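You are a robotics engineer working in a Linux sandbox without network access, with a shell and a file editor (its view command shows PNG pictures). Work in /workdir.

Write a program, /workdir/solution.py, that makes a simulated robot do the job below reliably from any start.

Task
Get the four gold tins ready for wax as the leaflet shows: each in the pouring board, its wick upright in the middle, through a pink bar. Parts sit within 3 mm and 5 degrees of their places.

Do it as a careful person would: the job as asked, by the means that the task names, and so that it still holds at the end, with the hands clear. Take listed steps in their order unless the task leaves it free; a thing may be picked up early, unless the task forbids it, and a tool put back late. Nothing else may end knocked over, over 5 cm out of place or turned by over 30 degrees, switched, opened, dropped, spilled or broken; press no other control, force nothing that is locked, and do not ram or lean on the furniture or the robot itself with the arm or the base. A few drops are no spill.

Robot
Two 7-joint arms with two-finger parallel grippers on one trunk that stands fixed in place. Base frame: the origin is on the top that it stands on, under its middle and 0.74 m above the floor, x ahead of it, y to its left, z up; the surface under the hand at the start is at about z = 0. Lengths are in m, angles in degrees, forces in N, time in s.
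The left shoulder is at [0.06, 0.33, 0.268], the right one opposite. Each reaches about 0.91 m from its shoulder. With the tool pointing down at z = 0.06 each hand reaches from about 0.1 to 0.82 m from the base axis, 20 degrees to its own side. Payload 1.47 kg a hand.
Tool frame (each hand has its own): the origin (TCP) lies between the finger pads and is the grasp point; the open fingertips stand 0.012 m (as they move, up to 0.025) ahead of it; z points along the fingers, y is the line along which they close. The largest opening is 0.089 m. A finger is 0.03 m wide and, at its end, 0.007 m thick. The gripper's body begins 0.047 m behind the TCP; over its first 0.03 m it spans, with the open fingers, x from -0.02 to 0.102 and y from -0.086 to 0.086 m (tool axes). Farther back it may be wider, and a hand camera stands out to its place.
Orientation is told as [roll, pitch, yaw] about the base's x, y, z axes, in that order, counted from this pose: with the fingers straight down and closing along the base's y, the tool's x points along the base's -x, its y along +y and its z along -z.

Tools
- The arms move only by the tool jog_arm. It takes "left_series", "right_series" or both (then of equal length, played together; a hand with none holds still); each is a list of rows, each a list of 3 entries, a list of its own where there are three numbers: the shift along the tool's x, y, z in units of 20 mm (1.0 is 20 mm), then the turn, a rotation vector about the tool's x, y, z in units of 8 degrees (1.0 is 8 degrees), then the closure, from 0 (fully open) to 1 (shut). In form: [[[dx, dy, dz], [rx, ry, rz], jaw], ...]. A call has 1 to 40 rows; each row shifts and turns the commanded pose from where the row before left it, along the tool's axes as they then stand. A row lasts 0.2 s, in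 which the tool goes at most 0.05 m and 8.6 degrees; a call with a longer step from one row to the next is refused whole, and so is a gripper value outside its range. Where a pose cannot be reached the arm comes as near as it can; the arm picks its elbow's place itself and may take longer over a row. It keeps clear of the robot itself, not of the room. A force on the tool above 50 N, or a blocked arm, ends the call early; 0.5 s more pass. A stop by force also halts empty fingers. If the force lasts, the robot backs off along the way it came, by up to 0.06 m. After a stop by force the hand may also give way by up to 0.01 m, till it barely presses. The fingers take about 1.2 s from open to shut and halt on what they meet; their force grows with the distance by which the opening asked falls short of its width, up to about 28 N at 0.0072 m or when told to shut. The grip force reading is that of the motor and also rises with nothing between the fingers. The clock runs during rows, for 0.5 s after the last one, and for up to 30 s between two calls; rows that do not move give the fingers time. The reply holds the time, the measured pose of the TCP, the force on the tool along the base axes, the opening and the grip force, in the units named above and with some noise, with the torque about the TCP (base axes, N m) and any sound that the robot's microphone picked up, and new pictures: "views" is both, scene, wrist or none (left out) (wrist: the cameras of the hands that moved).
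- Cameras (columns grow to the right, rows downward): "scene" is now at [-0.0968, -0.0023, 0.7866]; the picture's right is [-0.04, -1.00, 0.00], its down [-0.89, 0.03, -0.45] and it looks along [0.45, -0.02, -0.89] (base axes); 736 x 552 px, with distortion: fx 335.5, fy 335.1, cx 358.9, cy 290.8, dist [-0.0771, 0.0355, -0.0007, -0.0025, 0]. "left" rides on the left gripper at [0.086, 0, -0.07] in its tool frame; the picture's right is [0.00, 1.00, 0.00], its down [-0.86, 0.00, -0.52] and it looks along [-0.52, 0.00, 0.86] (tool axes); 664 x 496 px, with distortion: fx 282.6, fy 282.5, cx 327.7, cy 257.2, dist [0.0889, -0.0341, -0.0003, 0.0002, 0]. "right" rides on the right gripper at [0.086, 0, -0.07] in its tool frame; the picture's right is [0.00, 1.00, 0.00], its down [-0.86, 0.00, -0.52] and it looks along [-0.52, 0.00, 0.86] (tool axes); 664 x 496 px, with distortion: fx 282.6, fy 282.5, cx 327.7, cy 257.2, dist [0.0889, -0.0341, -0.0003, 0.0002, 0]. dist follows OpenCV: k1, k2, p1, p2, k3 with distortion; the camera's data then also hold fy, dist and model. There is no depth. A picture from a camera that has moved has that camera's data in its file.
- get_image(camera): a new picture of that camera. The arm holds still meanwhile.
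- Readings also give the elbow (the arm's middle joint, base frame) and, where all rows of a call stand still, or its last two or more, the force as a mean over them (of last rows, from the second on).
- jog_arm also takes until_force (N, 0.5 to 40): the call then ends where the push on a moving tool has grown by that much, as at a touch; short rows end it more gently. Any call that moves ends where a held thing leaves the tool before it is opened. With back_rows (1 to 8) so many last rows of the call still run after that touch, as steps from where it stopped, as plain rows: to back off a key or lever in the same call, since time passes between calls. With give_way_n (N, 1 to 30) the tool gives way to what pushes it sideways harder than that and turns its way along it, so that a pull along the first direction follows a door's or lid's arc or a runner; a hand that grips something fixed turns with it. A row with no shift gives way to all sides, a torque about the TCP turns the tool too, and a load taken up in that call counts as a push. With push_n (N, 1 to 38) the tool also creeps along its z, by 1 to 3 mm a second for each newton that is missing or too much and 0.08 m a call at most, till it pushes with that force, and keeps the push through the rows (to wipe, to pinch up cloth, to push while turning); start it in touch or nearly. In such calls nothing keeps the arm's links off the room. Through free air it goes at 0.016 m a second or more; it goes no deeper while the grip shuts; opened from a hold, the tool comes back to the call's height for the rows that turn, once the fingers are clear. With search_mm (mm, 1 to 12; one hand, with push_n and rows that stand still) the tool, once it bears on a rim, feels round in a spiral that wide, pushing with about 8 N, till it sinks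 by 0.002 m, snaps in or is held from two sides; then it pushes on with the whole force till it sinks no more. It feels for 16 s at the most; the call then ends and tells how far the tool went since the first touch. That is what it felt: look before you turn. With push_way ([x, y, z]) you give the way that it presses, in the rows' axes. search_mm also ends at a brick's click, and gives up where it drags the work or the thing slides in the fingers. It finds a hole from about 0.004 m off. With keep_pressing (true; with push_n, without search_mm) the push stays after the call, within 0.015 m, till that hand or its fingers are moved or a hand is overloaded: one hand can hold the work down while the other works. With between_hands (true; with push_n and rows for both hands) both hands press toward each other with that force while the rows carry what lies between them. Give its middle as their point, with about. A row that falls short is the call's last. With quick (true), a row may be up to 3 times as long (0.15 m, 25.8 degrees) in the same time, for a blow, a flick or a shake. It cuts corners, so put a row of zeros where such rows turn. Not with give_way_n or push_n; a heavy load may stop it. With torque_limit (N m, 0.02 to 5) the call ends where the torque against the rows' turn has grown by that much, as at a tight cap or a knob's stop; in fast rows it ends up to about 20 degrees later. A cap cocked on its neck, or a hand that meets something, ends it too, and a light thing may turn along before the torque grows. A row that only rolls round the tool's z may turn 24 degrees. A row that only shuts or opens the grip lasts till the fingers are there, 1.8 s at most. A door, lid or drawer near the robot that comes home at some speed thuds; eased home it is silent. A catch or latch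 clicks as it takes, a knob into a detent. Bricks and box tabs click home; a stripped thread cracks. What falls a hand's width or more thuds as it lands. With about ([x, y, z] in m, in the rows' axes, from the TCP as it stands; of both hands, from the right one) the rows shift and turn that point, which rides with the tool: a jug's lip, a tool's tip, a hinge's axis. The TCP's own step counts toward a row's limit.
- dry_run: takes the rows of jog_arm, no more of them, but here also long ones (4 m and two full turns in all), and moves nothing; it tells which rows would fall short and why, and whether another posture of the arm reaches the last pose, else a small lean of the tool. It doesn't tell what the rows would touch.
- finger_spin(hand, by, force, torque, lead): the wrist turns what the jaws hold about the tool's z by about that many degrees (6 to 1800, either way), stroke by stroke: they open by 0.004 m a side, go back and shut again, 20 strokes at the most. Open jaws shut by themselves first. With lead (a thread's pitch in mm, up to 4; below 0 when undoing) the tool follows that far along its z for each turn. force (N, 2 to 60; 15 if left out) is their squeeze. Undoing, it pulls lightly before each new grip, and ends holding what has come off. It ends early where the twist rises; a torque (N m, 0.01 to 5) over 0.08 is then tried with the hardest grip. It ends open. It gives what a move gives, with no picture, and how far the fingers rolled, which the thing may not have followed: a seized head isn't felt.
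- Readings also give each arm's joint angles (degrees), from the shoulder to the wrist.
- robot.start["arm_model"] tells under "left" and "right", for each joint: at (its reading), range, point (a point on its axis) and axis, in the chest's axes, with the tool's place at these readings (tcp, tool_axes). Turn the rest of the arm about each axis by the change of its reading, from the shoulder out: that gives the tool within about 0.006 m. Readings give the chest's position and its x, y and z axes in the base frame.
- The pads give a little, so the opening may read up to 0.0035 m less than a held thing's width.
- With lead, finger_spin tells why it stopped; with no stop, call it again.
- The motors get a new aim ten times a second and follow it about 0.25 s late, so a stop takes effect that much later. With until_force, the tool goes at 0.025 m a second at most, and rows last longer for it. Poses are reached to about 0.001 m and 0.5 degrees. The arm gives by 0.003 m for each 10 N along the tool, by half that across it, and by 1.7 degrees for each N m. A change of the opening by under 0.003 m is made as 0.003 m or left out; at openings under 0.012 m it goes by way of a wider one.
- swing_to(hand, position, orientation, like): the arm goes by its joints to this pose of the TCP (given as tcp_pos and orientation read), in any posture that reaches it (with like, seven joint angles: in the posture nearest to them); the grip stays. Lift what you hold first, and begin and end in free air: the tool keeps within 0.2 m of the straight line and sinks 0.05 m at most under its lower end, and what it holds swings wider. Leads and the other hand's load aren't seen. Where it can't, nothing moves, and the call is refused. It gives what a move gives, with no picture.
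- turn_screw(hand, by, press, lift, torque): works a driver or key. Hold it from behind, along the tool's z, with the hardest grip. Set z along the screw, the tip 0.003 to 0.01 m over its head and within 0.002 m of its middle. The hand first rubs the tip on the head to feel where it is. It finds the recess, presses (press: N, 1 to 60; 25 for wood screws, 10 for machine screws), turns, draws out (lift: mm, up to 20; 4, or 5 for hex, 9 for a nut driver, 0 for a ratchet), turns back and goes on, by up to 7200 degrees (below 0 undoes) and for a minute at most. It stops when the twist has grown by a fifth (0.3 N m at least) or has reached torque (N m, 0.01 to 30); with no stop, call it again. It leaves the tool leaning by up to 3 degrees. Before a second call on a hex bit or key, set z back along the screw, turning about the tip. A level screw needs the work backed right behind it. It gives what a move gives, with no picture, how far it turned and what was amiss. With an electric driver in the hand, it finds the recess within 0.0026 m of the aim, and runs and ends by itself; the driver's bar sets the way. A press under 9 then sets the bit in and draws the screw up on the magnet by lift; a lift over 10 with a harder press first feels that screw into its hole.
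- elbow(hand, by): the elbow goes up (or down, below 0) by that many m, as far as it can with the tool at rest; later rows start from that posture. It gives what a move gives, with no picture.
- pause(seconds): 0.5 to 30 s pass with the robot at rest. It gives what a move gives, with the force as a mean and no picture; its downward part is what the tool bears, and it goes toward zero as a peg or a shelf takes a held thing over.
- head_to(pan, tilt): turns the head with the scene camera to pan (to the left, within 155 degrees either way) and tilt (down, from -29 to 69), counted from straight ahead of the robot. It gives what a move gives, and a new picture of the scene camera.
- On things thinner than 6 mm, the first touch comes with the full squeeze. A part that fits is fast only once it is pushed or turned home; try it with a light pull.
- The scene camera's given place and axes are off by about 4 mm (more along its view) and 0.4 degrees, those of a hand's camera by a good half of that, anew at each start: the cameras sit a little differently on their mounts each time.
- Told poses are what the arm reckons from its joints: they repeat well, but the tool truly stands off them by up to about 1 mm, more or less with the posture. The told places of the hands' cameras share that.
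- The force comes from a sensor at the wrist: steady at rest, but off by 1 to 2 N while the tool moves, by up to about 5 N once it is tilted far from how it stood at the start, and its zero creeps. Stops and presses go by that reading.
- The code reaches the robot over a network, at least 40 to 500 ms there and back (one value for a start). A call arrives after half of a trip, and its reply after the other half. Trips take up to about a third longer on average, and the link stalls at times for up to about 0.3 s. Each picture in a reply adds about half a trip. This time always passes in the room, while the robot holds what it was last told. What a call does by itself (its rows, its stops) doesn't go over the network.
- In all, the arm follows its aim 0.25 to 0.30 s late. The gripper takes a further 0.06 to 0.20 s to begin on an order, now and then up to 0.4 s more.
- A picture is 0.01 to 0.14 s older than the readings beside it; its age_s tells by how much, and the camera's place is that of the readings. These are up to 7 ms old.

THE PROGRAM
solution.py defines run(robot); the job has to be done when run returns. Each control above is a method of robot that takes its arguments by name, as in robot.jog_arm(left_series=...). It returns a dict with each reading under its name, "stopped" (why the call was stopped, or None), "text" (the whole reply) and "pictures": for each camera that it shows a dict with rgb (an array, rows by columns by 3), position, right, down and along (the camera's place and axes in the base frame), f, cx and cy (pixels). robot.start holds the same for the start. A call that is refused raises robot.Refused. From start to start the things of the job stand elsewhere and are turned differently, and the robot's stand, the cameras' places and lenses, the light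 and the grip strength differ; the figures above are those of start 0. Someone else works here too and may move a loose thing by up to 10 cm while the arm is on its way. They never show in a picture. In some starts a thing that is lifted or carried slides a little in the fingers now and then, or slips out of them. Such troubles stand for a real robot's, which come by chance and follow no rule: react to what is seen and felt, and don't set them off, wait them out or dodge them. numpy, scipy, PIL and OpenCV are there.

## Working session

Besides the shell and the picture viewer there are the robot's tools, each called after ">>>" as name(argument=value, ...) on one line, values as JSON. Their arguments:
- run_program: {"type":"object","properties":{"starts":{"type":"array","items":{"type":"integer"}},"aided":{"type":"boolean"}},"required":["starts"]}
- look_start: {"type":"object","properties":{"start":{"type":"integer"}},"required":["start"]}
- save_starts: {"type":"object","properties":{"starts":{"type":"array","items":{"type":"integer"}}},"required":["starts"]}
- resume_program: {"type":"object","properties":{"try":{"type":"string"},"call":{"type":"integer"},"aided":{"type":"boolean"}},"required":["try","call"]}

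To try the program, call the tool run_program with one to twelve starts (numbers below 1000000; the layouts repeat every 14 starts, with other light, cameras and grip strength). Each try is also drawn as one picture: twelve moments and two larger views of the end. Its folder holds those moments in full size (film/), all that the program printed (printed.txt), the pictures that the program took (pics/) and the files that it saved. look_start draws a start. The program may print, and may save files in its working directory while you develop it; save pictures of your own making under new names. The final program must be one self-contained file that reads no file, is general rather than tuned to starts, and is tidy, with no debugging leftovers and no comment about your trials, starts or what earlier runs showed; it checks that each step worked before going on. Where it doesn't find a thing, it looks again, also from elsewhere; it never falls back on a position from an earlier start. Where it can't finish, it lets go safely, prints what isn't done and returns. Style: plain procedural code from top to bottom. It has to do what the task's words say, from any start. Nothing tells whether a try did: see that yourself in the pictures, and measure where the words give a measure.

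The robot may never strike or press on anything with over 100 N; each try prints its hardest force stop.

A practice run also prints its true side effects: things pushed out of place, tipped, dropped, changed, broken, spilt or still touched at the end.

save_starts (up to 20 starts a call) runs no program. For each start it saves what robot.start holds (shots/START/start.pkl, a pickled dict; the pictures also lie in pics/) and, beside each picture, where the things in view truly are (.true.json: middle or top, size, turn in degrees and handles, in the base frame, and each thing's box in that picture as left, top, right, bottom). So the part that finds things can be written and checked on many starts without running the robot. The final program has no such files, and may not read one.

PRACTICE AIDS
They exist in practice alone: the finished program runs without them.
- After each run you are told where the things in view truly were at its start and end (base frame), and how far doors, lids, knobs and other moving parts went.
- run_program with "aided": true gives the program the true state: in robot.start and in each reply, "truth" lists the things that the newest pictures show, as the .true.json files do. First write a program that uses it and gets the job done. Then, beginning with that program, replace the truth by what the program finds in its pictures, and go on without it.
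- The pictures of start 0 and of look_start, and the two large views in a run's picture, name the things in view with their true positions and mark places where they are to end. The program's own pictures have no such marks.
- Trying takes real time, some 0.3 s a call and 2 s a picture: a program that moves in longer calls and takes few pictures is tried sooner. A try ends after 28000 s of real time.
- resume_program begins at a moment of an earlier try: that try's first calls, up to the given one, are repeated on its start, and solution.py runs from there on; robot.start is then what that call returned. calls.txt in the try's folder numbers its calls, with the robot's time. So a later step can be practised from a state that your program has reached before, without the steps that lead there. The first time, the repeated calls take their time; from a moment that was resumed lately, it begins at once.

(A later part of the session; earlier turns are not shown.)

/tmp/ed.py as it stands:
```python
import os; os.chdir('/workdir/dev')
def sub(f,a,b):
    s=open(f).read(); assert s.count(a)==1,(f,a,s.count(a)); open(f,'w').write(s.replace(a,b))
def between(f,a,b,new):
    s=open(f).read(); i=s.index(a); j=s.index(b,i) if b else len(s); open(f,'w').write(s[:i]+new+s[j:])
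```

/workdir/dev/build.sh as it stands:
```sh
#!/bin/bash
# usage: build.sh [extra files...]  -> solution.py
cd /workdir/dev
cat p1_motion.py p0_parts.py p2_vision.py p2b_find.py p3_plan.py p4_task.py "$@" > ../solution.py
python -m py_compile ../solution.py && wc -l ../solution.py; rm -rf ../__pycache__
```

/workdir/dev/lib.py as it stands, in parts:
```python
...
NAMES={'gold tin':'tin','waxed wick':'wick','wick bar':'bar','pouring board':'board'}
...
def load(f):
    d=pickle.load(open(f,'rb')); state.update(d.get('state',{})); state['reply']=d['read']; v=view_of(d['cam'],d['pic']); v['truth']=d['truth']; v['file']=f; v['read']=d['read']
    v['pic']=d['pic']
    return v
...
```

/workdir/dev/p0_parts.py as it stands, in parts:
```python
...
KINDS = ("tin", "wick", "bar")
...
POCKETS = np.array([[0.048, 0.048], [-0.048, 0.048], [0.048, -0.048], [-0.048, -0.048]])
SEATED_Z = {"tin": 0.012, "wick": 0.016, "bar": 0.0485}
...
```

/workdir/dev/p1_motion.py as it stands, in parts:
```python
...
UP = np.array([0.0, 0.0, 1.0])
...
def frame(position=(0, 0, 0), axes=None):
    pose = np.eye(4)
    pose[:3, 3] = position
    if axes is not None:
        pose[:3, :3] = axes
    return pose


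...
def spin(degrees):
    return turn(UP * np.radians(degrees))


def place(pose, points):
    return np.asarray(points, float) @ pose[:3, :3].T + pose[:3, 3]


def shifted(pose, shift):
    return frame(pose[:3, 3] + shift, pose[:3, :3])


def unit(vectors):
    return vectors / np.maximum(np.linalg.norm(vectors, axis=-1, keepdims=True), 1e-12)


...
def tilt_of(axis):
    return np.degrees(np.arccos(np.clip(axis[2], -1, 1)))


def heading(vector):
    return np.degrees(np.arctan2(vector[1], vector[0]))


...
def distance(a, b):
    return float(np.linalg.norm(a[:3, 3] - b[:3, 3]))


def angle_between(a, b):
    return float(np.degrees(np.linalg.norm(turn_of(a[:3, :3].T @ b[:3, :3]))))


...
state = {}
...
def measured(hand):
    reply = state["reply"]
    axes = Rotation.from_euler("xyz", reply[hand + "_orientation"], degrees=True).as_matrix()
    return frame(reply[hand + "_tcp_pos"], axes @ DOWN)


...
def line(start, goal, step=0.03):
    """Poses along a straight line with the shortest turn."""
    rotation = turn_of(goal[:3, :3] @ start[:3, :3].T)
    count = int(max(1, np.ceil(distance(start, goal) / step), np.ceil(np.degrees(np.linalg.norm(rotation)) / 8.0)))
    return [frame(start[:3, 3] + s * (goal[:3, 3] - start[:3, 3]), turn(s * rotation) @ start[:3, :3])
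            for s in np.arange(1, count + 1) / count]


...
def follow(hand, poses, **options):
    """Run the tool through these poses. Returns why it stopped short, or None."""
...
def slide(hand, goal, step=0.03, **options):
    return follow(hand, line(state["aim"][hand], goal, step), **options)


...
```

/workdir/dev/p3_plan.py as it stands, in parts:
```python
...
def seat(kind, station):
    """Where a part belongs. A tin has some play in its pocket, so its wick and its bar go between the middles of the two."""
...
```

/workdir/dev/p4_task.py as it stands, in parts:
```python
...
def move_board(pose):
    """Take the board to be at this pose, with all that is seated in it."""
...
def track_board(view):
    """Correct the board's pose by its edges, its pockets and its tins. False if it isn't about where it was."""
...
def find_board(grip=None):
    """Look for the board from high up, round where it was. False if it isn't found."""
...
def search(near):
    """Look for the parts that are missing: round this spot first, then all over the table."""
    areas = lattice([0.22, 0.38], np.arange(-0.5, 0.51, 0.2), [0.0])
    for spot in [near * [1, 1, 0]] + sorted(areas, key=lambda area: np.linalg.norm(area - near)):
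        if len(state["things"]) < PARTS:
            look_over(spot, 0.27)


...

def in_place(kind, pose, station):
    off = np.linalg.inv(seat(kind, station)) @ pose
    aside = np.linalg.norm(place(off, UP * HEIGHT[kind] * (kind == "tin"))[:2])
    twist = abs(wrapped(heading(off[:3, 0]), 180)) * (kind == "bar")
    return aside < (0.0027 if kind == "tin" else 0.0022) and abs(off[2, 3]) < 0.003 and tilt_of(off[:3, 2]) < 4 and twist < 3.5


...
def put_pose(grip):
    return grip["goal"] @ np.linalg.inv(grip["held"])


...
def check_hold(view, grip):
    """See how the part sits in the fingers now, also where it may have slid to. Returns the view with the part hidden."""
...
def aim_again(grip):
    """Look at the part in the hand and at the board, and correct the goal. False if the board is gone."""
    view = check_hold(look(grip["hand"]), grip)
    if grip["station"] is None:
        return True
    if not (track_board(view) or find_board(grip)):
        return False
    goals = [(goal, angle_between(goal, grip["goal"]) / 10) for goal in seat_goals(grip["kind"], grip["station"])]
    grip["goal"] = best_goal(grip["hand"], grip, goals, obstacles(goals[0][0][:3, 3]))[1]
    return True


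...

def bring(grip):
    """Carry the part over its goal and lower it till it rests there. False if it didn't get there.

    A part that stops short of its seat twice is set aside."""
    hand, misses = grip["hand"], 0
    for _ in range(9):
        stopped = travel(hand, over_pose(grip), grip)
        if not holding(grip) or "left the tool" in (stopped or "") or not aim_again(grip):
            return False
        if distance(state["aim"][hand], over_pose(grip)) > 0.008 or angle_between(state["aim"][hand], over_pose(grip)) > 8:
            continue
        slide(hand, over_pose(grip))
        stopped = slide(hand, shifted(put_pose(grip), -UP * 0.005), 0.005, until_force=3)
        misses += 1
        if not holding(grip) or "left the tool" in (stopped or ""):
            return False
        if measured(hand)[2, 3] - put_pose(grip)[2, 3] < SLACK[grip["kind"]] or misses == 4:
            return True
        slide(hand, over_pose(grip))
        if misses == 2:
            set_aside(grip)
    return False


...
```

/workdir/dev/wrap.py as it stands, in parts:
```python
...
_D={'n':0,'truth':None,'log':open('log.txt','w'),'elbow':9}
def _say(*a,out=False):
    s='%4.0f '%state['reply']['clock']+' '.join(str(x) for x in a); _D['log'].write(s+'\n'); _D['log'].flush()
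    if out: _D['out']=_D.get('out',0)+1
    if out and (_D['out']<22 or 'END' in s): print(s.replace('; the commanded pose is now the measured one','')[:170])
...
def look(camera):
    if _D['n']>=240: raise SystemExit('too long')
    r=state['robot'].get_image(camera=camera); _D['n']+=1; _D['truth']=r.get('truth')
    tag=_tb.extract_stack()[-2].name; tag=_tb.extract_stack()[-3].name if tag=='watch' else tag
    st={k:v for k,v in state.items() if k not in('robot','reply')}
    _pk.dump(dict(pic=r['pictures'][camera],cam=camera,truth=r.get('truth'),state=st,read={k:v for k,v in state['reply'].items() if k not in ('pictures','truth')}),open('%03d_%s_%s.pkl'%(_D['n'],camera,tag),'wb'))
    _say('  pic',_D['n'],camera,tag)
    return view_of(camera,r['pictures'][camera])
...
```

```bash
cd /workdir; cat > /tmp/t17.py <<'EOF'
exec(open('/workdir/dev/lib.py').read())
import re
np.set_printoptions(precision=2)
R={k:[] for k in KINDS}
for run in sorted(sum([glob.glob('/workdir/runs/%s_*'%p) for p in sys.argv[1:]],[])):
    L=open(run+'/log.txt').read().split('\n'); res={}; n=0
    for l in L:
        m=re.search(r'  pic (\d+)',l)
        if m: n=int(m.group(1))
        m=re.search(r'bring \w+ True (\[.*\])',l)
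        if m: res[n]=eval(m.group(1))
    fs=sorted(glob.glob(run+'/*.pkl')); D=[]
    for f in fs:
        d=pickle.load(open(f,'rb')); d['pic']=None; D.append(d)
    for n,r in res.items():
        if n>=len(fs) or 'inspect' not in fs[n] or r[2]>7: continue
        d,e=D[n-1],D[n]
        g=d['state']['grip']; k=g['kind']; st=g['station']; goal=e['state']['things'][-1]['pose'][:3,3]
        T=[t['centre'] for t in e['truth'] if NAMES.get(t['name'])==k]; tb=[t for t in e['truth'] if t['name']=='pouring board']
        if not T or not tb or st is None: continue
        tb=tb[0]
        ys=[heading(x['state']['slabs']['board'][:3,0]) for x in D[2:] if any(t['name']=='pouring board' and t['centre']==tb['centre'] and t['yaw']==tb['yaw'] for t in x['truth'])]
        pocket=place(frame(tb['centre'],spin(np.median(ys))),np.r_[POCKETS[st],0])
        p=min((np.array(t) for t in T),key=lambda v:np.linalg.norm((v-goal)[:2]))
        tin=min((np.array(t['centre']) for t in e['truth'] if t['name']=='gold tin'),key=lambda v:np.linalg.norm((v-goal)[:2]))
        state.update(d['state']); old=seat(k,st)[:3,3]; pk=place(state['slabs']['board'],np.r_[POCKETS[st],SEATED_Z[k]])
        tool=g['goal']@np.linalg.inv(g['held'])
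        R[k].append(np.r_[np.r_[(p-pocket)[:2],(p-tin)[:2],(old-goal)[:2],(old-pk)[:2]]*1000,r[:2],tilt_of(-tool[:3,2])])
pickle.dump(R,open('/tmp/t17.pkl','wb'))
rms=lambda a:np.sqrt((a**2).sum(1).mean()).round(2)
for k in KINDS:
    A=np.array(R[k])
    for name,a in (('steep',A[A[:,-1]<14]),('leaning',A[A[:,-1]>=14])):
        print(k,name,len(a),'now',rms(a[:,:2]),rms(a[:,2:4]),'mean',a[:,:2].mean(0),a[:,2:4].mean(0),'tinshare',a[:,6:8].mean(0))
        c=-0.7*a[:,8:10]
        print('   keep old w=0,.25,.5,.75,1: pocket',[float(rms(a[:,:2]+c+w*a[:,4:6])) for w in (0,.25,.5,.75,1)],'tin',[float(rms(a[:,2:4]+c+w*a[:,4:6])) for w in (0,.25,.5,.75,1)])
        if k!='tin': print('   tin share 0,.25,.5,.75,1: pocket',[float(rms(a[:,:2]+c+.4*a[:,4:6]+w*a[:,6:8])) for w in (-1,-.5,0,.5,1)],'tin',[float(rms(a[:,2:4]+c+.4*a[:,4:6]+w*a[:,6:8])) for w in (-1,-.5,0,.5,1)])
EOF
time python /tmp/t17.py 014 015 016 017 019 021 022
```

```text
tin steep 186 now 1.04 0.0 mean [0.22 0.  ] [0. 0.] tinshare [ 0. -0.]
   keep old w=0,.25,.5,.75,1: pocket [0.9, 0.87, 0.87, 0.91, 0.98] tin [0.53, 0.53, 0.58, 0.68, 0.8]
tin leaning 10 now 1.31 0.0 mean [-0.31 -0.37] [0. 0.] tinshare [ 0. -0.]
   keep old w=0,.25,.5,.75,1: pocket [1.31, 1.27, 1.25, 1.24, 1.24] tin [0.53, 0.56, 0.61, 0.68, 0.76]
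wick steep 173 now 1.3 0.95 mean [ 0.15 -0.07] [-0.12 -0.13] tinshare [ 0.09 -0.05]
   keep old w=0,.25,.5,.75,1: pocket [1.2, 1.17, 1.17, 1.2, 1.26] tin [0.94, 0.93, 0.96, 1.03, 1.13]
   tin share 0,.25,.5,.75,1: pocket [1.05, 1.09, 1.16, 1.27, 1.41] tin [1.12, 1.01, 0.94, 0.92, 0.95]
wick leaning 19 now 1.48 0.95 mean [0.83 0.28] [0.32 0.26] tinshare [ 0.11 -0.05]
   keep old w=0,.25,.5,.75,1: pocket [1.45, 1.39, 1.35, 1.34, 1.36] tin [1.03, 0.97, 0.94, 0.96, 1.02]
   tin share 0,.25,.5,.75,1: pocket [1.16, 1.24, 1.36, 1.51, 1.67] tin [1.09, 0.99, 0.95, 0.97, 1.04]
bar steep 135 now 1.39 1.12 mean [0.71 0.24] [0.24 0.01] tinshare [ 0.09 -0.06]
   keep old w=0,.25,.5,.75,1: pocket [1.14, 1.09, 1.05, 1.04, 1.06] tin [0.89, 0.88, 0.89, 0.93, 0.99]
   tin share 0,.25,.5,.75,1: pocket [0.97, 0.99, 1.06, 1.18, 1.32] tin [1.07, 0.96, 0.88, 0.86, 0.89]
bar leaning 50 now 1.78 1.26 mean [0.92 0.1 ] [0.52 0.  ] tinshare [ 0.05 -0.09]
   keep old w=0,.25,.5,.75,1: pocket [1.58, 1.5, 1.45, 1.43, 1.43] tin [1.13, 1.09, 1.09, 1.13, 1.2]
   tin share 0,.25,.5,.75,1: pocket [1.37, 1.4, 1.47, 1.57, 1.68] tin [1.19, 1.12, 1.09, 1.1, 1.16]
real	0m2.696s
user	0m1.691s
sys	0m0.650s
```

```bash
cd /workdir; awk '$1>=200 && $1<=224' runs/022_start72/log.txt | cut -c1-200; echo; awk '$1>=172 && $1<=212' runs/022_start76/log.txt | cut -c1-200; cat runs/02[12]_*/log.txt | grep "in_place bar" | grep True | python -c "
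import sys,re,numpy as np
a=np.array([eval(re.search(r'\[.*\]',l).group(0)) for l in sys.stdin]); d=np.hypot(a[:,0],a[:,1]); print(len(a),a.mean(0),a.std(0),np.percentile(d,[50,90,95,99,100]))"
```

```text
 203   pic 28 right take
 203   refit wick True [0.93 0.96] seen 1.00 strain 0.3 at [358.9, -301.7, 41.5] tilt 0.5 err [0.9, 1.3, -1.5] truetilt 0
 205 take wick True 0.0028 pic 28
 209   pic 29 right aim_again
 209   hold moved [-0.7, -0.0, -0.6] [-0.  -0.7  0. ] at [388.5, -90.4, 110.1] tilt 0.7 err [0.5, 0.6, 0.1] truetilt 1
 209   board True at [343.3, -140.1, 11.9] tilt 0.1 err [0.3, -0.1, 0.9] truetilt 0 dyaw -0.1
 214   stop right stopped in row 13 (right hand): the force on the tool changed by as much as was asked; the commanded pose now  [-0.6, -0.8, 5.1] [0.0, 0.0, 0.0]
 214 bring wick True [-0.6, -0.8, 0.1] 0.0028
 220   pic 30 right inspect
 220   board True at [342.6, -139.4, 11.2] tilt 0.1 err [-0.4, 0.6, 0.2] truetilt 0 dyaw -0.1
 220   refit wick True [0.86 0.83] seen 1.00 strain 0.9 at [388.9, -92.1, 53.4] tilt 2.4 err [-0.1, -2.1, -0.6] truetilt 7
 220   threaded 0 True
 220   in_place wick 0 False [-3.7, 0.8, 0.9] tilt 2.3 twist -60.5
 224   pic 31 right inspect
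 224   board True at [343.3, -138.9, 11.3] tilt 0.1 err [0.3, 1.1, 0.3] truetilt 0 dyaw 0.0
 224   refit wick True [0.84 0.92] seen 1.00 strain 2.6 at [388.8, -89.3, 52.2] tilt 6.7 err [-0.2, 0.7, -1.8] truetilt 7
 224   threaded 0 True
 224   in_place wick 0 False [-4.2, 1.5, -0.4] tilt 6.8 twist -60.5
 224 inspect wick 0 False known at [388.8, -89.3, 52.2] tilt 6.7 err [-0.2, 0.7, -1.8] truetilt 7 pic 31
 224 plan right wick [388.2, -93.5, 15.9] -> 0 cost 1.7 put 0.6 w 0.003/0.022 tilt 7/1 twist 142/146 cpu 0.7
 224 MOVE right wick [388.8, -89.3, 52.2] tilt 7 -> 0 cost 2 w 3 lean 7/1

 175   pic 26 left take
 175   refit tin True [0.96] seen 1.00 strain 0.5 at [272.8, 410.1, 26.5] tilt 1.0 err [-1.2, 0.1, -0.5] truetilt 0
 175 plan left tin [272.5, 409.8, 5.5] -> 1 cost 2.2 put 1.3 w 0.056/0.078 tilt 10/9 twist 188/195 cpu 0.6
 181   pic 27 left take
 181   refit tin True [0.95] seen 1.00 strain 0.3 at [273.4, 409.9, 27.1] tilt 0.4 err [-0.6, -0.1, 0.1] truetilt 0
 184 take tin True 0.056 pic 27
 190   pic 28 left aim_again
 190   hold moved [0.2, 0.2, 0.0] [ 0.2  1.2 -0. ] at [283.0, -34.3, 89.8] tilt 1.3 err [-0.0, -0.3, -0.2] truetilt 1
 190   board True at [334.8, -80.4, 11.1] tilt 0.3 err [-0.2, -0.4, 0.1] truetilt 0 dyaw 0.7
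 195   stop left stopped in row 12 (left hand): the force on the tool changed by as much as was asked; the commanded pose now l [0.5, 0.3, 13.0] [0.2, 0.1, -0.3]
 198   pic 29 left aim_again
 198   hold moved [-0.3, -0.0, -0.8] [-0.2  7.4  0.6] at [283.6, -35.8, 92.0] tilt 7.5 err [-0.4, 0.2, -0.0] truetilt 8
 198   board True at [334.8, -80.0, 11.2] tilt 0.3 err [-0.2, 0.0, 0.2] truetilt 0 dyaw 0.8
 203   stop left stopped in row 12 (left hand): the force on the tool changed by as much as was asked; the commanded pose now l [0.1, -0.1, 12.3] [0.3, 0.1, -0.3]
 204 SET ASIDE tin None [300.0, 150.0, 0.0]
 208   pic 30 left aim_again
 208   hold moved [-0.1, 0.0, -0.2] [-0.1  1.6  0. ] at [299.1, 150.5, 41.0] tilt 1.5 err [0.1, 0.5, 0.0] truetilt 2
 212   stop left stopped in row 6 (left hand): the force on the tool changed by as much as was asked; the commanded pose now li [-0.3, -0.2, 5.0] [0.2, 0.4, 0.4]
 212 bring tin True [-0.3, -0.2, 0.0] 0.056
201 [-0.01741294 -0.12039801  0.26666667] [0.68323584 0.69884898 0.51873683] [0.8        1.52970585 1.80277564 2.10950231 2.16333077]
```

```bash
cd /workdir; cat > /tmp/e4.py <<'EOF'
exec(open('/tmp/ed.py').read())
sub('p1_motion.py','''def unit(vectors):''','''def halfway(a, b):
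    return frame((a + b)[:3, 3] / 2, Rotation.from_matrix([a[:3, :3], b[:3, :3]]).mean().as_matrix())


def unit(vectors):''')
sub('p4_task.py','''    view = check_hold(look(grip["hand"]), grip)
    if grip["station"] is None:
        return True
    if not (track_board(view) or find_board(grip)):
        return False
''','''    view, before = check_hold(look(grip["hand"]), grip), state["slabs"]["board"]
    if grip["station"] is None:
        return True
    if not (track_board(view) or find_board(grip)):
        return False
    if distance(before, state["slabs"]["board"]) < 0.003 and angle_between(before, state["slabs"]["board"]) < 1.5:
        move_board(halfway(before, state["slabs"]["board"]))
''')
sub('p4_task.py','''def bring(grip):''','''def lower(grip):
    """Lower the part till it touches, making up on the last stretch for how far the arm stands off its aim."""
    hand, near = grip["hand"], shifted(put_pose(grip), UP * 0.014)
    stopped = slide(hand, near, 0.005, until_force=3)
    if stopped:
        return stopped
    near = shifted(near, (near - measured(hand))[:3, 3] * [1, 1, 0])
    return follow(hand, line(near, shifted(near, -UP * 0.019), 0.003), until_force=3)


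def bring(grip):''')
sub('p4_task.py','''        stopped = slide(hand, shifted(put_pose(grip), -UP * 0.005), 0.005, until_force=3)
        misses += 1
''','''        stopped, misses = lower(grip), misses + 1
''')
sub('p4_task.py','''    return aside < (0.0027 if kind == "tin" else 0.0022) and abs''','''    return aside < ALLOWED[kind] and abs''')
sub('p4_task.py','''def in_place(kind, pose, station):''','''ALLOWED = {"tin": 0.0027, "wick": 0.0022, "bar": 0.002}


def in_place(kind, pose, station):''')
EOF
python /tmp/e4.py; cat > /tmp/mode2.py <<'EOF'


_aa=aim_again
def aim_again(grip):
    r=_aa(grip); k=grip['kind']
    if r and k=='bar' and grip['station'] is not None and grip['station'] not in _D.setdefault('off',[]) and len(_D['off'])<2:
        _D['off'].append(grip['station']); grip['goal']=shifted(grip['goal'],[0.003*(-1)**len(_D['off']),0,0]); _say('INJECT offset',grip['station'],out=True)
    return r
EOF
dev/build.sh wrap.py /tmp/mode2.py
```

```text
1611 ../solution.py
```

>>> run_program(starts=[83,84,85,92], aided=true)

```text
start 83: the program ran to its end; ended at 771 s after 494 calls; force stops 0; side effects: none; picture: runs/023_start83/film.png
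truly, at the start (base frame, m): pouring board middle [0.284, -0.123, 0.011], turned -104.0 degrees; gold tin middle [0.185, 0.379, 0.026], turned 67.0 degrees; waxed wick middle [0.196, -0.303, 0.043], turned -90.0 degrees; gold tin middle [0.318, 0.353, 0.027], turned 163.0 degrees; waxed wick middle [0.252, -0.303, 0.043], turned -90.0 degrees; wick bar middle [0.252, -0.4, 0.014], turned -90.0 degrees; gold tin middle [0.226, 0.244, 0.027], turned -78.0 degrees; waxed wick middle [0.308, -0.303, 0.043], turned -90.0 degrees; wick bar middle [0.308, -0.4, 0.014], turned -90.0 degrees; gold tin middle [0.374, 0.267, 0.026], turned 9.0 degrees; waxed wick middle [0.364, -0.303, 0.043], turned -90.0 degrees; wick bar middle [0.414, -0.361, 0.011], turned 14.0 degrees; wick leaflet middle [0.529, -0.114, 0.133], turned -89.0 degrees; kraft card bundle middle [0.6, -0.46, 0.017], turned -88.0 degrees; wick board middle [0.28, -0.365, 0.003], turned -90.0 degrees
truly, at the end (base frame, m): pouring board middle [0.284, -0.123, 0.011], turned -104.0 degrees; gold tin middle [0.25, -0.064, 0.033], turned -10.0 degrees; waxed wick middle [0.227, -0.158, 0.053], turned -64.0 degrees; wick bar middle [0.227, -0.158, 0.056], turned -105.0 degrees; gold tin middle [0.342, -0.088, 0.033], turned 91.0 degrees; waxed wick middle [0.249, -0.065, 0.053], turned 5.0 degrees; wick bar middle [0.25, -0.065, 0.056], turned 76.0 degrees; gold tin middle [0.319, -0.181, 0.033], turned -107.0 degrees; waxed wick middle [0.343, -0.089, 0.053], turned -48.0 degrees; wick bar middle [0.321, -0.181, 0.056], turned -105.0 degrees; gold tin middle [0.227, -0.158, 0.033], turned -47.0 degrees; waxed wick middle [0.32, -0.181, 0.053], turned -60.0 degrees; wick bar middle [0.343, -0.088, 0.056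], turned 75.0 degrees; wick board middle [0.28, -0.365, 0.003], turned -90.0 degrees
 287 MOVE right bar [412.3, -360.4, 13.3] tilt 6 -> 0 cost 18 w 17 lean 3/5
 306 INJECT offset 0
 318 inspect bar 0 False known at [338.4, -87.4, 56.8] tilt 1.0 err [-0.6, -0.4, 0.8] truetilt 0 dyaw -0.1 pic 48
 354 INJECT offset 1
 367 inspect bar 1 False known at [254.1, -64.0, 56.4] tilt 0.9 err [0.1, -0.0, 0.4] truetilt 0 dyaw 0.0 pic 57
 570 SEARCH 11 -> 11 pics 59 97 bar None at [254.1, -64.0, 56.4] tilt 0.9 err [0.1, -0.0, 0.4] truetilt 0 dyaw 0.0
 585 MOVE right bar [254.1, -64.0, 56.4] tilt 1 -> None cost 2 w 71 lean 0/1
 593   stop right fell short [-3.8, -0.3, 1.6] [-1.1, -0.4, 0.3]
 593 take bar False 0.0888 pic 98
 593 MOVE right bar [254.1, -64.0, 56.4] tilt 1 -> None cost 3 w 71 lean 0/1
 632 SEARCH 10 -> 12 pics 103 105 wick None at [258.9, -44.9, 48.8] tilt 37.5 err [-1.1, 1.1, -1.2] truetilt 41
 642 take wick False 0.0221 pic 106
 654 SEARCH 11 -> 12 pics 108 110 wick None at [259.8, -46.0, 51.9] tilt 40.2 err [-0.2, 0.0, 1.9] truetilt 41
 771 END pics 128 min elbow 0.4111 cpu 86
 771 END off [('tin', [(0.3), (1.1), (0.3), (1.3)]), ('wick', [(1.2), (0.6), (1.3), (1.4)]), ('bar', [(0.8), (0.9), (2.2), (1.3)])]

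start 84: the program ran to its end; ended at 469 s after 313 calls; force stops 0; side effects: none; picture: runs/023_start84/film.png
truly, at the start (base frame, m): pouring board middle [0.284, -0.129, 0.011], turned -96.0 degrees; gold tin middle [0.239, 0.311, 0.027], turned 89.0 degrees; waxed wick middle [0.196, -0.303, 0.043], turned -90.0 degrees; wick bar middle [0.171, -0.434, 0.011], turned 4.0 degrees; gold tin middle [0.353, 0.343, 0.027], turned -50.0 degrees; waxed wick middle [0.252, -0.303, 0.043], turned -90.0 degrees; wick bar middle [0.252, -0.4, 0.014], turned -90.0 degrees; gold tin middle [0.234, 0.231, 0.027], turned -90.0 degrees; waxed wick middle [0.308, -0.303, 0.043], turned -90.0 degrees; wick bar middle [0.308, -0.4, 0.014], turned -90.0 degrees; gold tin middle [0.381, 0.221, 0.026], turned -100.0 degrees; waxed wick middle [0.364, -0.303, 0.043], turned -90.0 degrees; wick bar middle [0.405, -0.368, 0.011], turned -154.0 degrees; wick leaflet middle [0.526, -0.082, 0.133], turned -93.0 degrees; tin board middle [0.28, 0.275, 0.003], turned -90.0 degrees
truly, at the end (base frame, m): pouring board middle [0.284, -0.129, 0.011], turned -96.0 degrees; gold tin middle [0.336, -0.087, 0.033], turned 51.0 degrees; waxed wick middle [0.232, -0.171, 0.053], turned -55.0 degrees; wick bar middle [0.231, -0.171, 0.056], turned 83.0 degrees; gold tin middle [0.242, -0.076, 0.033], turned -118.0 degrees; waxed wick middle [0.242, -0.076, 0.053], turned -37.0 degrees; wick bar middle [0.326, -0.181, 0.056], turned -96.0 degrees; gold tin middle [0.231, -0.171, 0.033], turned -127.0 degrees; waxed wick middle [0.336, -0.087, 0.053], turned -60.0 degrees; wick bar middle [0.242, -0.076, 0.056], turned -96.0 degrees; gold tin middle [0.326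, -0.182, 0.033], turned -133.0 degrees; waxed wick middle [0.326, -0.181, 0.053], turned -70.0 degrees; wick bar middle [0.336, -0.087, 0.056], turned -96.0 degrees; wick board middle [0.28, -0.365, 0.003], turned -90.0 degrees
 122 take tin False 0.078 pic 18
 136 SEARCH 11 -> 12 pics 20 22 tin None at [251.6, 229.6, 27.4] tilt 1.2 err [0.6, -0.4, 0.4] truetilt 0
 300 MOVE right bar [405.5, -367.9, 9.6] tilt 4 -> 0 cost 16 w 17 lean 1/4
 319 INJECT offset 0
 332 inspect bar 0 False known at [331.8, -85.0, 55.9] tilt 1.4 err [0.8, 1.0, -0.1] truetilt 0 dyaw 0.0 pic 53
 370 INJECT offset 1
 384 inspect bar 1 False known at [245.9, -75.2, 56.4] tilt 0.7 err [-0.1, 0.8, 0.4] truetilt 0 dyaw -0.4 pic 62
 469 END pics 75 min elbow 0.4412 cpu 41
 469 END off [('tin', [(1.0), (0.7), (0.7), (0.7)]), ('wick', [(1.2), (0.8), (1.2), (1.2)]), ('bar', [(1.1), (0.7), (1.1), (0.7)])]

start 85: the program ran to its end; ended at 506 s after 352 calls; force stops 0; side effects: none; picture: runs/023_start85/film.png
truly, at the start (base frame, m): pouring board middle [0.291, -0.086, 0.011], turned -91.0 degrees; waxed wick middle [0.203, -0.253, 0.043], turned -93.0 degrees; wick bar middle [0.19, -0.322, 0.014], turned -105.0 degrees; gold tin middle [0.363, 0.372, 0.027], turned -151.0 degrees; waxed wick middle [0.259, -0.256, 0.043], turned -93.0 degrees; wick bar middle [0.254, -0.353, 0.014], turned -93.0 degrees; gold tin middle [0.239, 0.282, 0.027], turned -88.0 degrees; waxed wick middle [0.315, -0.259, 0.043], turned -93.0 degrees; wick bar middle [0.313, -0.342, 0.014], turned 119.0 degrees; gold tin middle [0.334, 0.248, 0.027], turned -30.0 degrees; waxed wick middle [0.371, -0.262, 0.043], turned -93.0 degrees; wick bar middle [0.394, -0.401, 0.011], turned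 -11.0 degrees; wick leaflet middle [0.554, -0.06, 0.133], turned -86.0 degrees; kraft card bundle middle [0.6, -0.41, 0.017], turned -88.0 degrees; wick board middle [0.283, -0.319, 0.003], turned -93.0 degrees
truly, at the end (base frame, m): pouring board middle [0.291, -0.086, 0.011], turned -91.0 degrees; gold tin middle [0.244, -0.037, 0.033], turned 64.0 degrees; waxed wick middle [0.34, -0.134, 0.053], turned -79.0 degrees; wick bar middle [0.244, -0.038, 0.056], turned -91.0 degrees; gold tin middle [0.34, -0.04, 0.033], turned 141.0 degrees; waxed wick middle [0.34, -0.04, 0.053], turned -53.0 degrees; wick bar middle [0.339, -0.135, 0.056], turned -90.0 degrees; gold tin middle [0.243, -0.133, 0.033], turned -131.0 degrees; waxed wick middle [0.245, -0.037, 0.053], turned -51.0 degrees; wick bar middle [0.34, -0.04, 0.056], turned 90.0 degrees; gold tin middle [0.339, -0.135, 0.033], turned -74.0 degrees; waxed wick middle [0.243, -0.132, 0.053], turned -67.0 degrees; wick bar middle [0.244, -0.133, 0.056], turned 90.0 degrees
 171 SET ASIDE tin None [300.0, 150.0, 0.0]
 193 SEARCH 11 -> 12 pics 28 30 tin None at [301.1, 149.0, 20.4] tilt 1.0 err [0.1, -0.0, -0.6] truetilt 0
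 196 take tin False 0.078 pic 31
 212 SEARCH 11 -> 12 pics 33 35 tin None at [267.2, 190.4, 20.6] tilt 1.7 err [-0.8, -0.6, -0.4] truetilt 0
 358 INJECT offset 0
 370 inspect bar 0 False known at [336.4, -39.0, 56.6] tilt 0.1 err [0.4, 1.0, 0.6] truetilt 0 dyaw 0.1 pic 62
 392 MOVE right bar [190.5, -322.3, 14.7] tilt 2 -> 1 cost 22 w 71 lean 20/22
 408 INJECT offset 1
 421 inspect bar 1 False known at [246.9, -37.1, 56.6] tilt 0.1 err [-0.1, 0.9, 0.6] truetilt 0 dyaw 0.1 pic 71
 506 END pics 84 min elbow 0.273 cpu 41
 506 END off [('tin', [(1.6), (0.8), (0.7), (0.7)]), ('wick', [(1.7), (1.7), (1.6), (1.7)]), ('bar', [(1.7), (0.7), (0.8), (1.6)])]

start 92: the program ran to its end; ended at 488 s after 303 calls; force stops 0; side effects: none; picture: runs/023_start92/film.png
truly, at the start (base frame, m): pouring board middle [0.341, -0.097, 0.011], turned -83.0 degrees; gold tin middle [0.261, 0.402, 0.027], turned -59.0 degrees; waxed wick middle [0.246, -0.253, 0.043], turned -90.0 degrees; wick bar middle [0.169, -0.295, 0.008], turned -71.0 degrees; gold tin middle [0.376, 0.369, 0.027], turned -90.0 degrees; waxed wick middle [0.302, -0.253, 0.043], turned -90.0 degrees; wick bar middle [0.302, -0.35, 0.014], turned -90.0 degrees; gold tin middle [0.269, 0.254, 0.027], turned 113.0 degrees; waxed wick middle [0.358, -0.253, 0.043], turned -90.0 degrees; wick bar middle [0.365, -0.304, 0.014], turned -164.0 degrees; gold tin middle [0.383, 0.266, 0.027], turned -133.0 degrees; waxed wick middle [0.414, -0.253, 0.043], turned -90.0 degrees; wick bar middle [0.449, -0.327, 0.011], turned -54.0 degrees; wick leaflet middle [0.6, -0.063, 0.133], turned -90.0 degrees; wick board middle [0.33, -0.315, 0.003], turned -90.0 degrees; kraft card bundle middle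 [0.65, -0.41, 0.017], turned -88.0 degrees
truly, at the end (base frame, m): pouring board middle [0.341, -0.097, 0.011], turned -83.0 degrees; gold tin middle [0.288, -0.054, 0.033], turned -132.0 degrees; waxed wick middle [0.3, -0.15, 0.053], turned -68.0 degrees; wick bar middle [0.3, -0.15, 0.056], turned 97.0 degrees; gold tin middle [0.383, -0.043, 0.033], turned -153.0 degrees; waxed wick middle [0.289, -0.053, 0.053], turned -55.0 degrees; wick bar middle [0.396, -0.139, 0.056], turned -83.0 degrees; gold tin middle [0.395, -0.139, 0.033], turned 77.0 degrees; waxed wick middle [0.383, -0.043, 0.053], turned -61.0 degrees; wick bar middle [0.385, -0.042, 0.056], turned -83.0 degrees; gold tin middle [0.3, -0.15, 0.033], turned 174.0 degrees; waxed wick middle [0.395, -0.139, 0.053], turned -58.0 degrees; wick bar middle [0.288, -0.054, 0.056], turned 97.0 degrees
 317 INJECT offset 0
 331 inspect bar 0 False known at [381.0, -43.4, 55.6] tilt 0.5 err [-0.0, -0.4, -0.4] truetilt 0 dyaw -0.3 pic 48
 376 INJECT offset 1
 390 inspect bar 1 False known at [291.5, -54.2, 55.8] tilt 0.5 err [0.5, -0.2, -0.2] truetilt 0 dyaw -0.2 pic 57
 441 MOVE right bar [167.2, -294.4, 5.6] tilt 5 -> 3 cost 16 w 71 lean 20/16
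 488 END pics 71 min elbow 0.2501 cpu 39
 488 END off [('tin', [(0.7), (1.1), (0.7), (1.1)]), ('wick', [(0.8), (2.5), (0.8), (1.2)]), ('bar', [(2.6), (1.1), (1.7), (1.1)])]
```

```bash
cd /workdir; ls; ls dev; wc -l dev/p*.py; ls runs 2>/dev/null | tail -30
```

```text
dev
pics
runs
shots
solution.py
start0
base.py
build.sh
cam.py
drops.py
e1.py
e2.py
e3.py
e4.py
faults.py
lib.py
mounts.pkl
p0_parts.py
p1_motion.py
p2_vision.py
p2b_find.py
p3_plan.py
p4_task.py
psheet.py
sheet.py
wrap.py
   96 dev/p0_parts.py
  209 dev/p1_motion.py
  173 dev/p2_vision.py
  279 dev/p2b_find.py
  262 dev/p3_plan.py
  505 dev/p4_task.py
   11 dev/psheet.py
 1535 total
020_start57
020_start58
021_start59
021_start60
021_start61
021_start62
021_start63
021_start64
021_start65
021_start66
021_start67
021_start68
021_start69
021_start70
022_start71
022_start72
022_start73
022_start74
022_start75
022_start76
022_start77
022_start78
022_start79
022_start80
022_start81
022_start82
023_start83
023_start84
023_start85
023_start92
```

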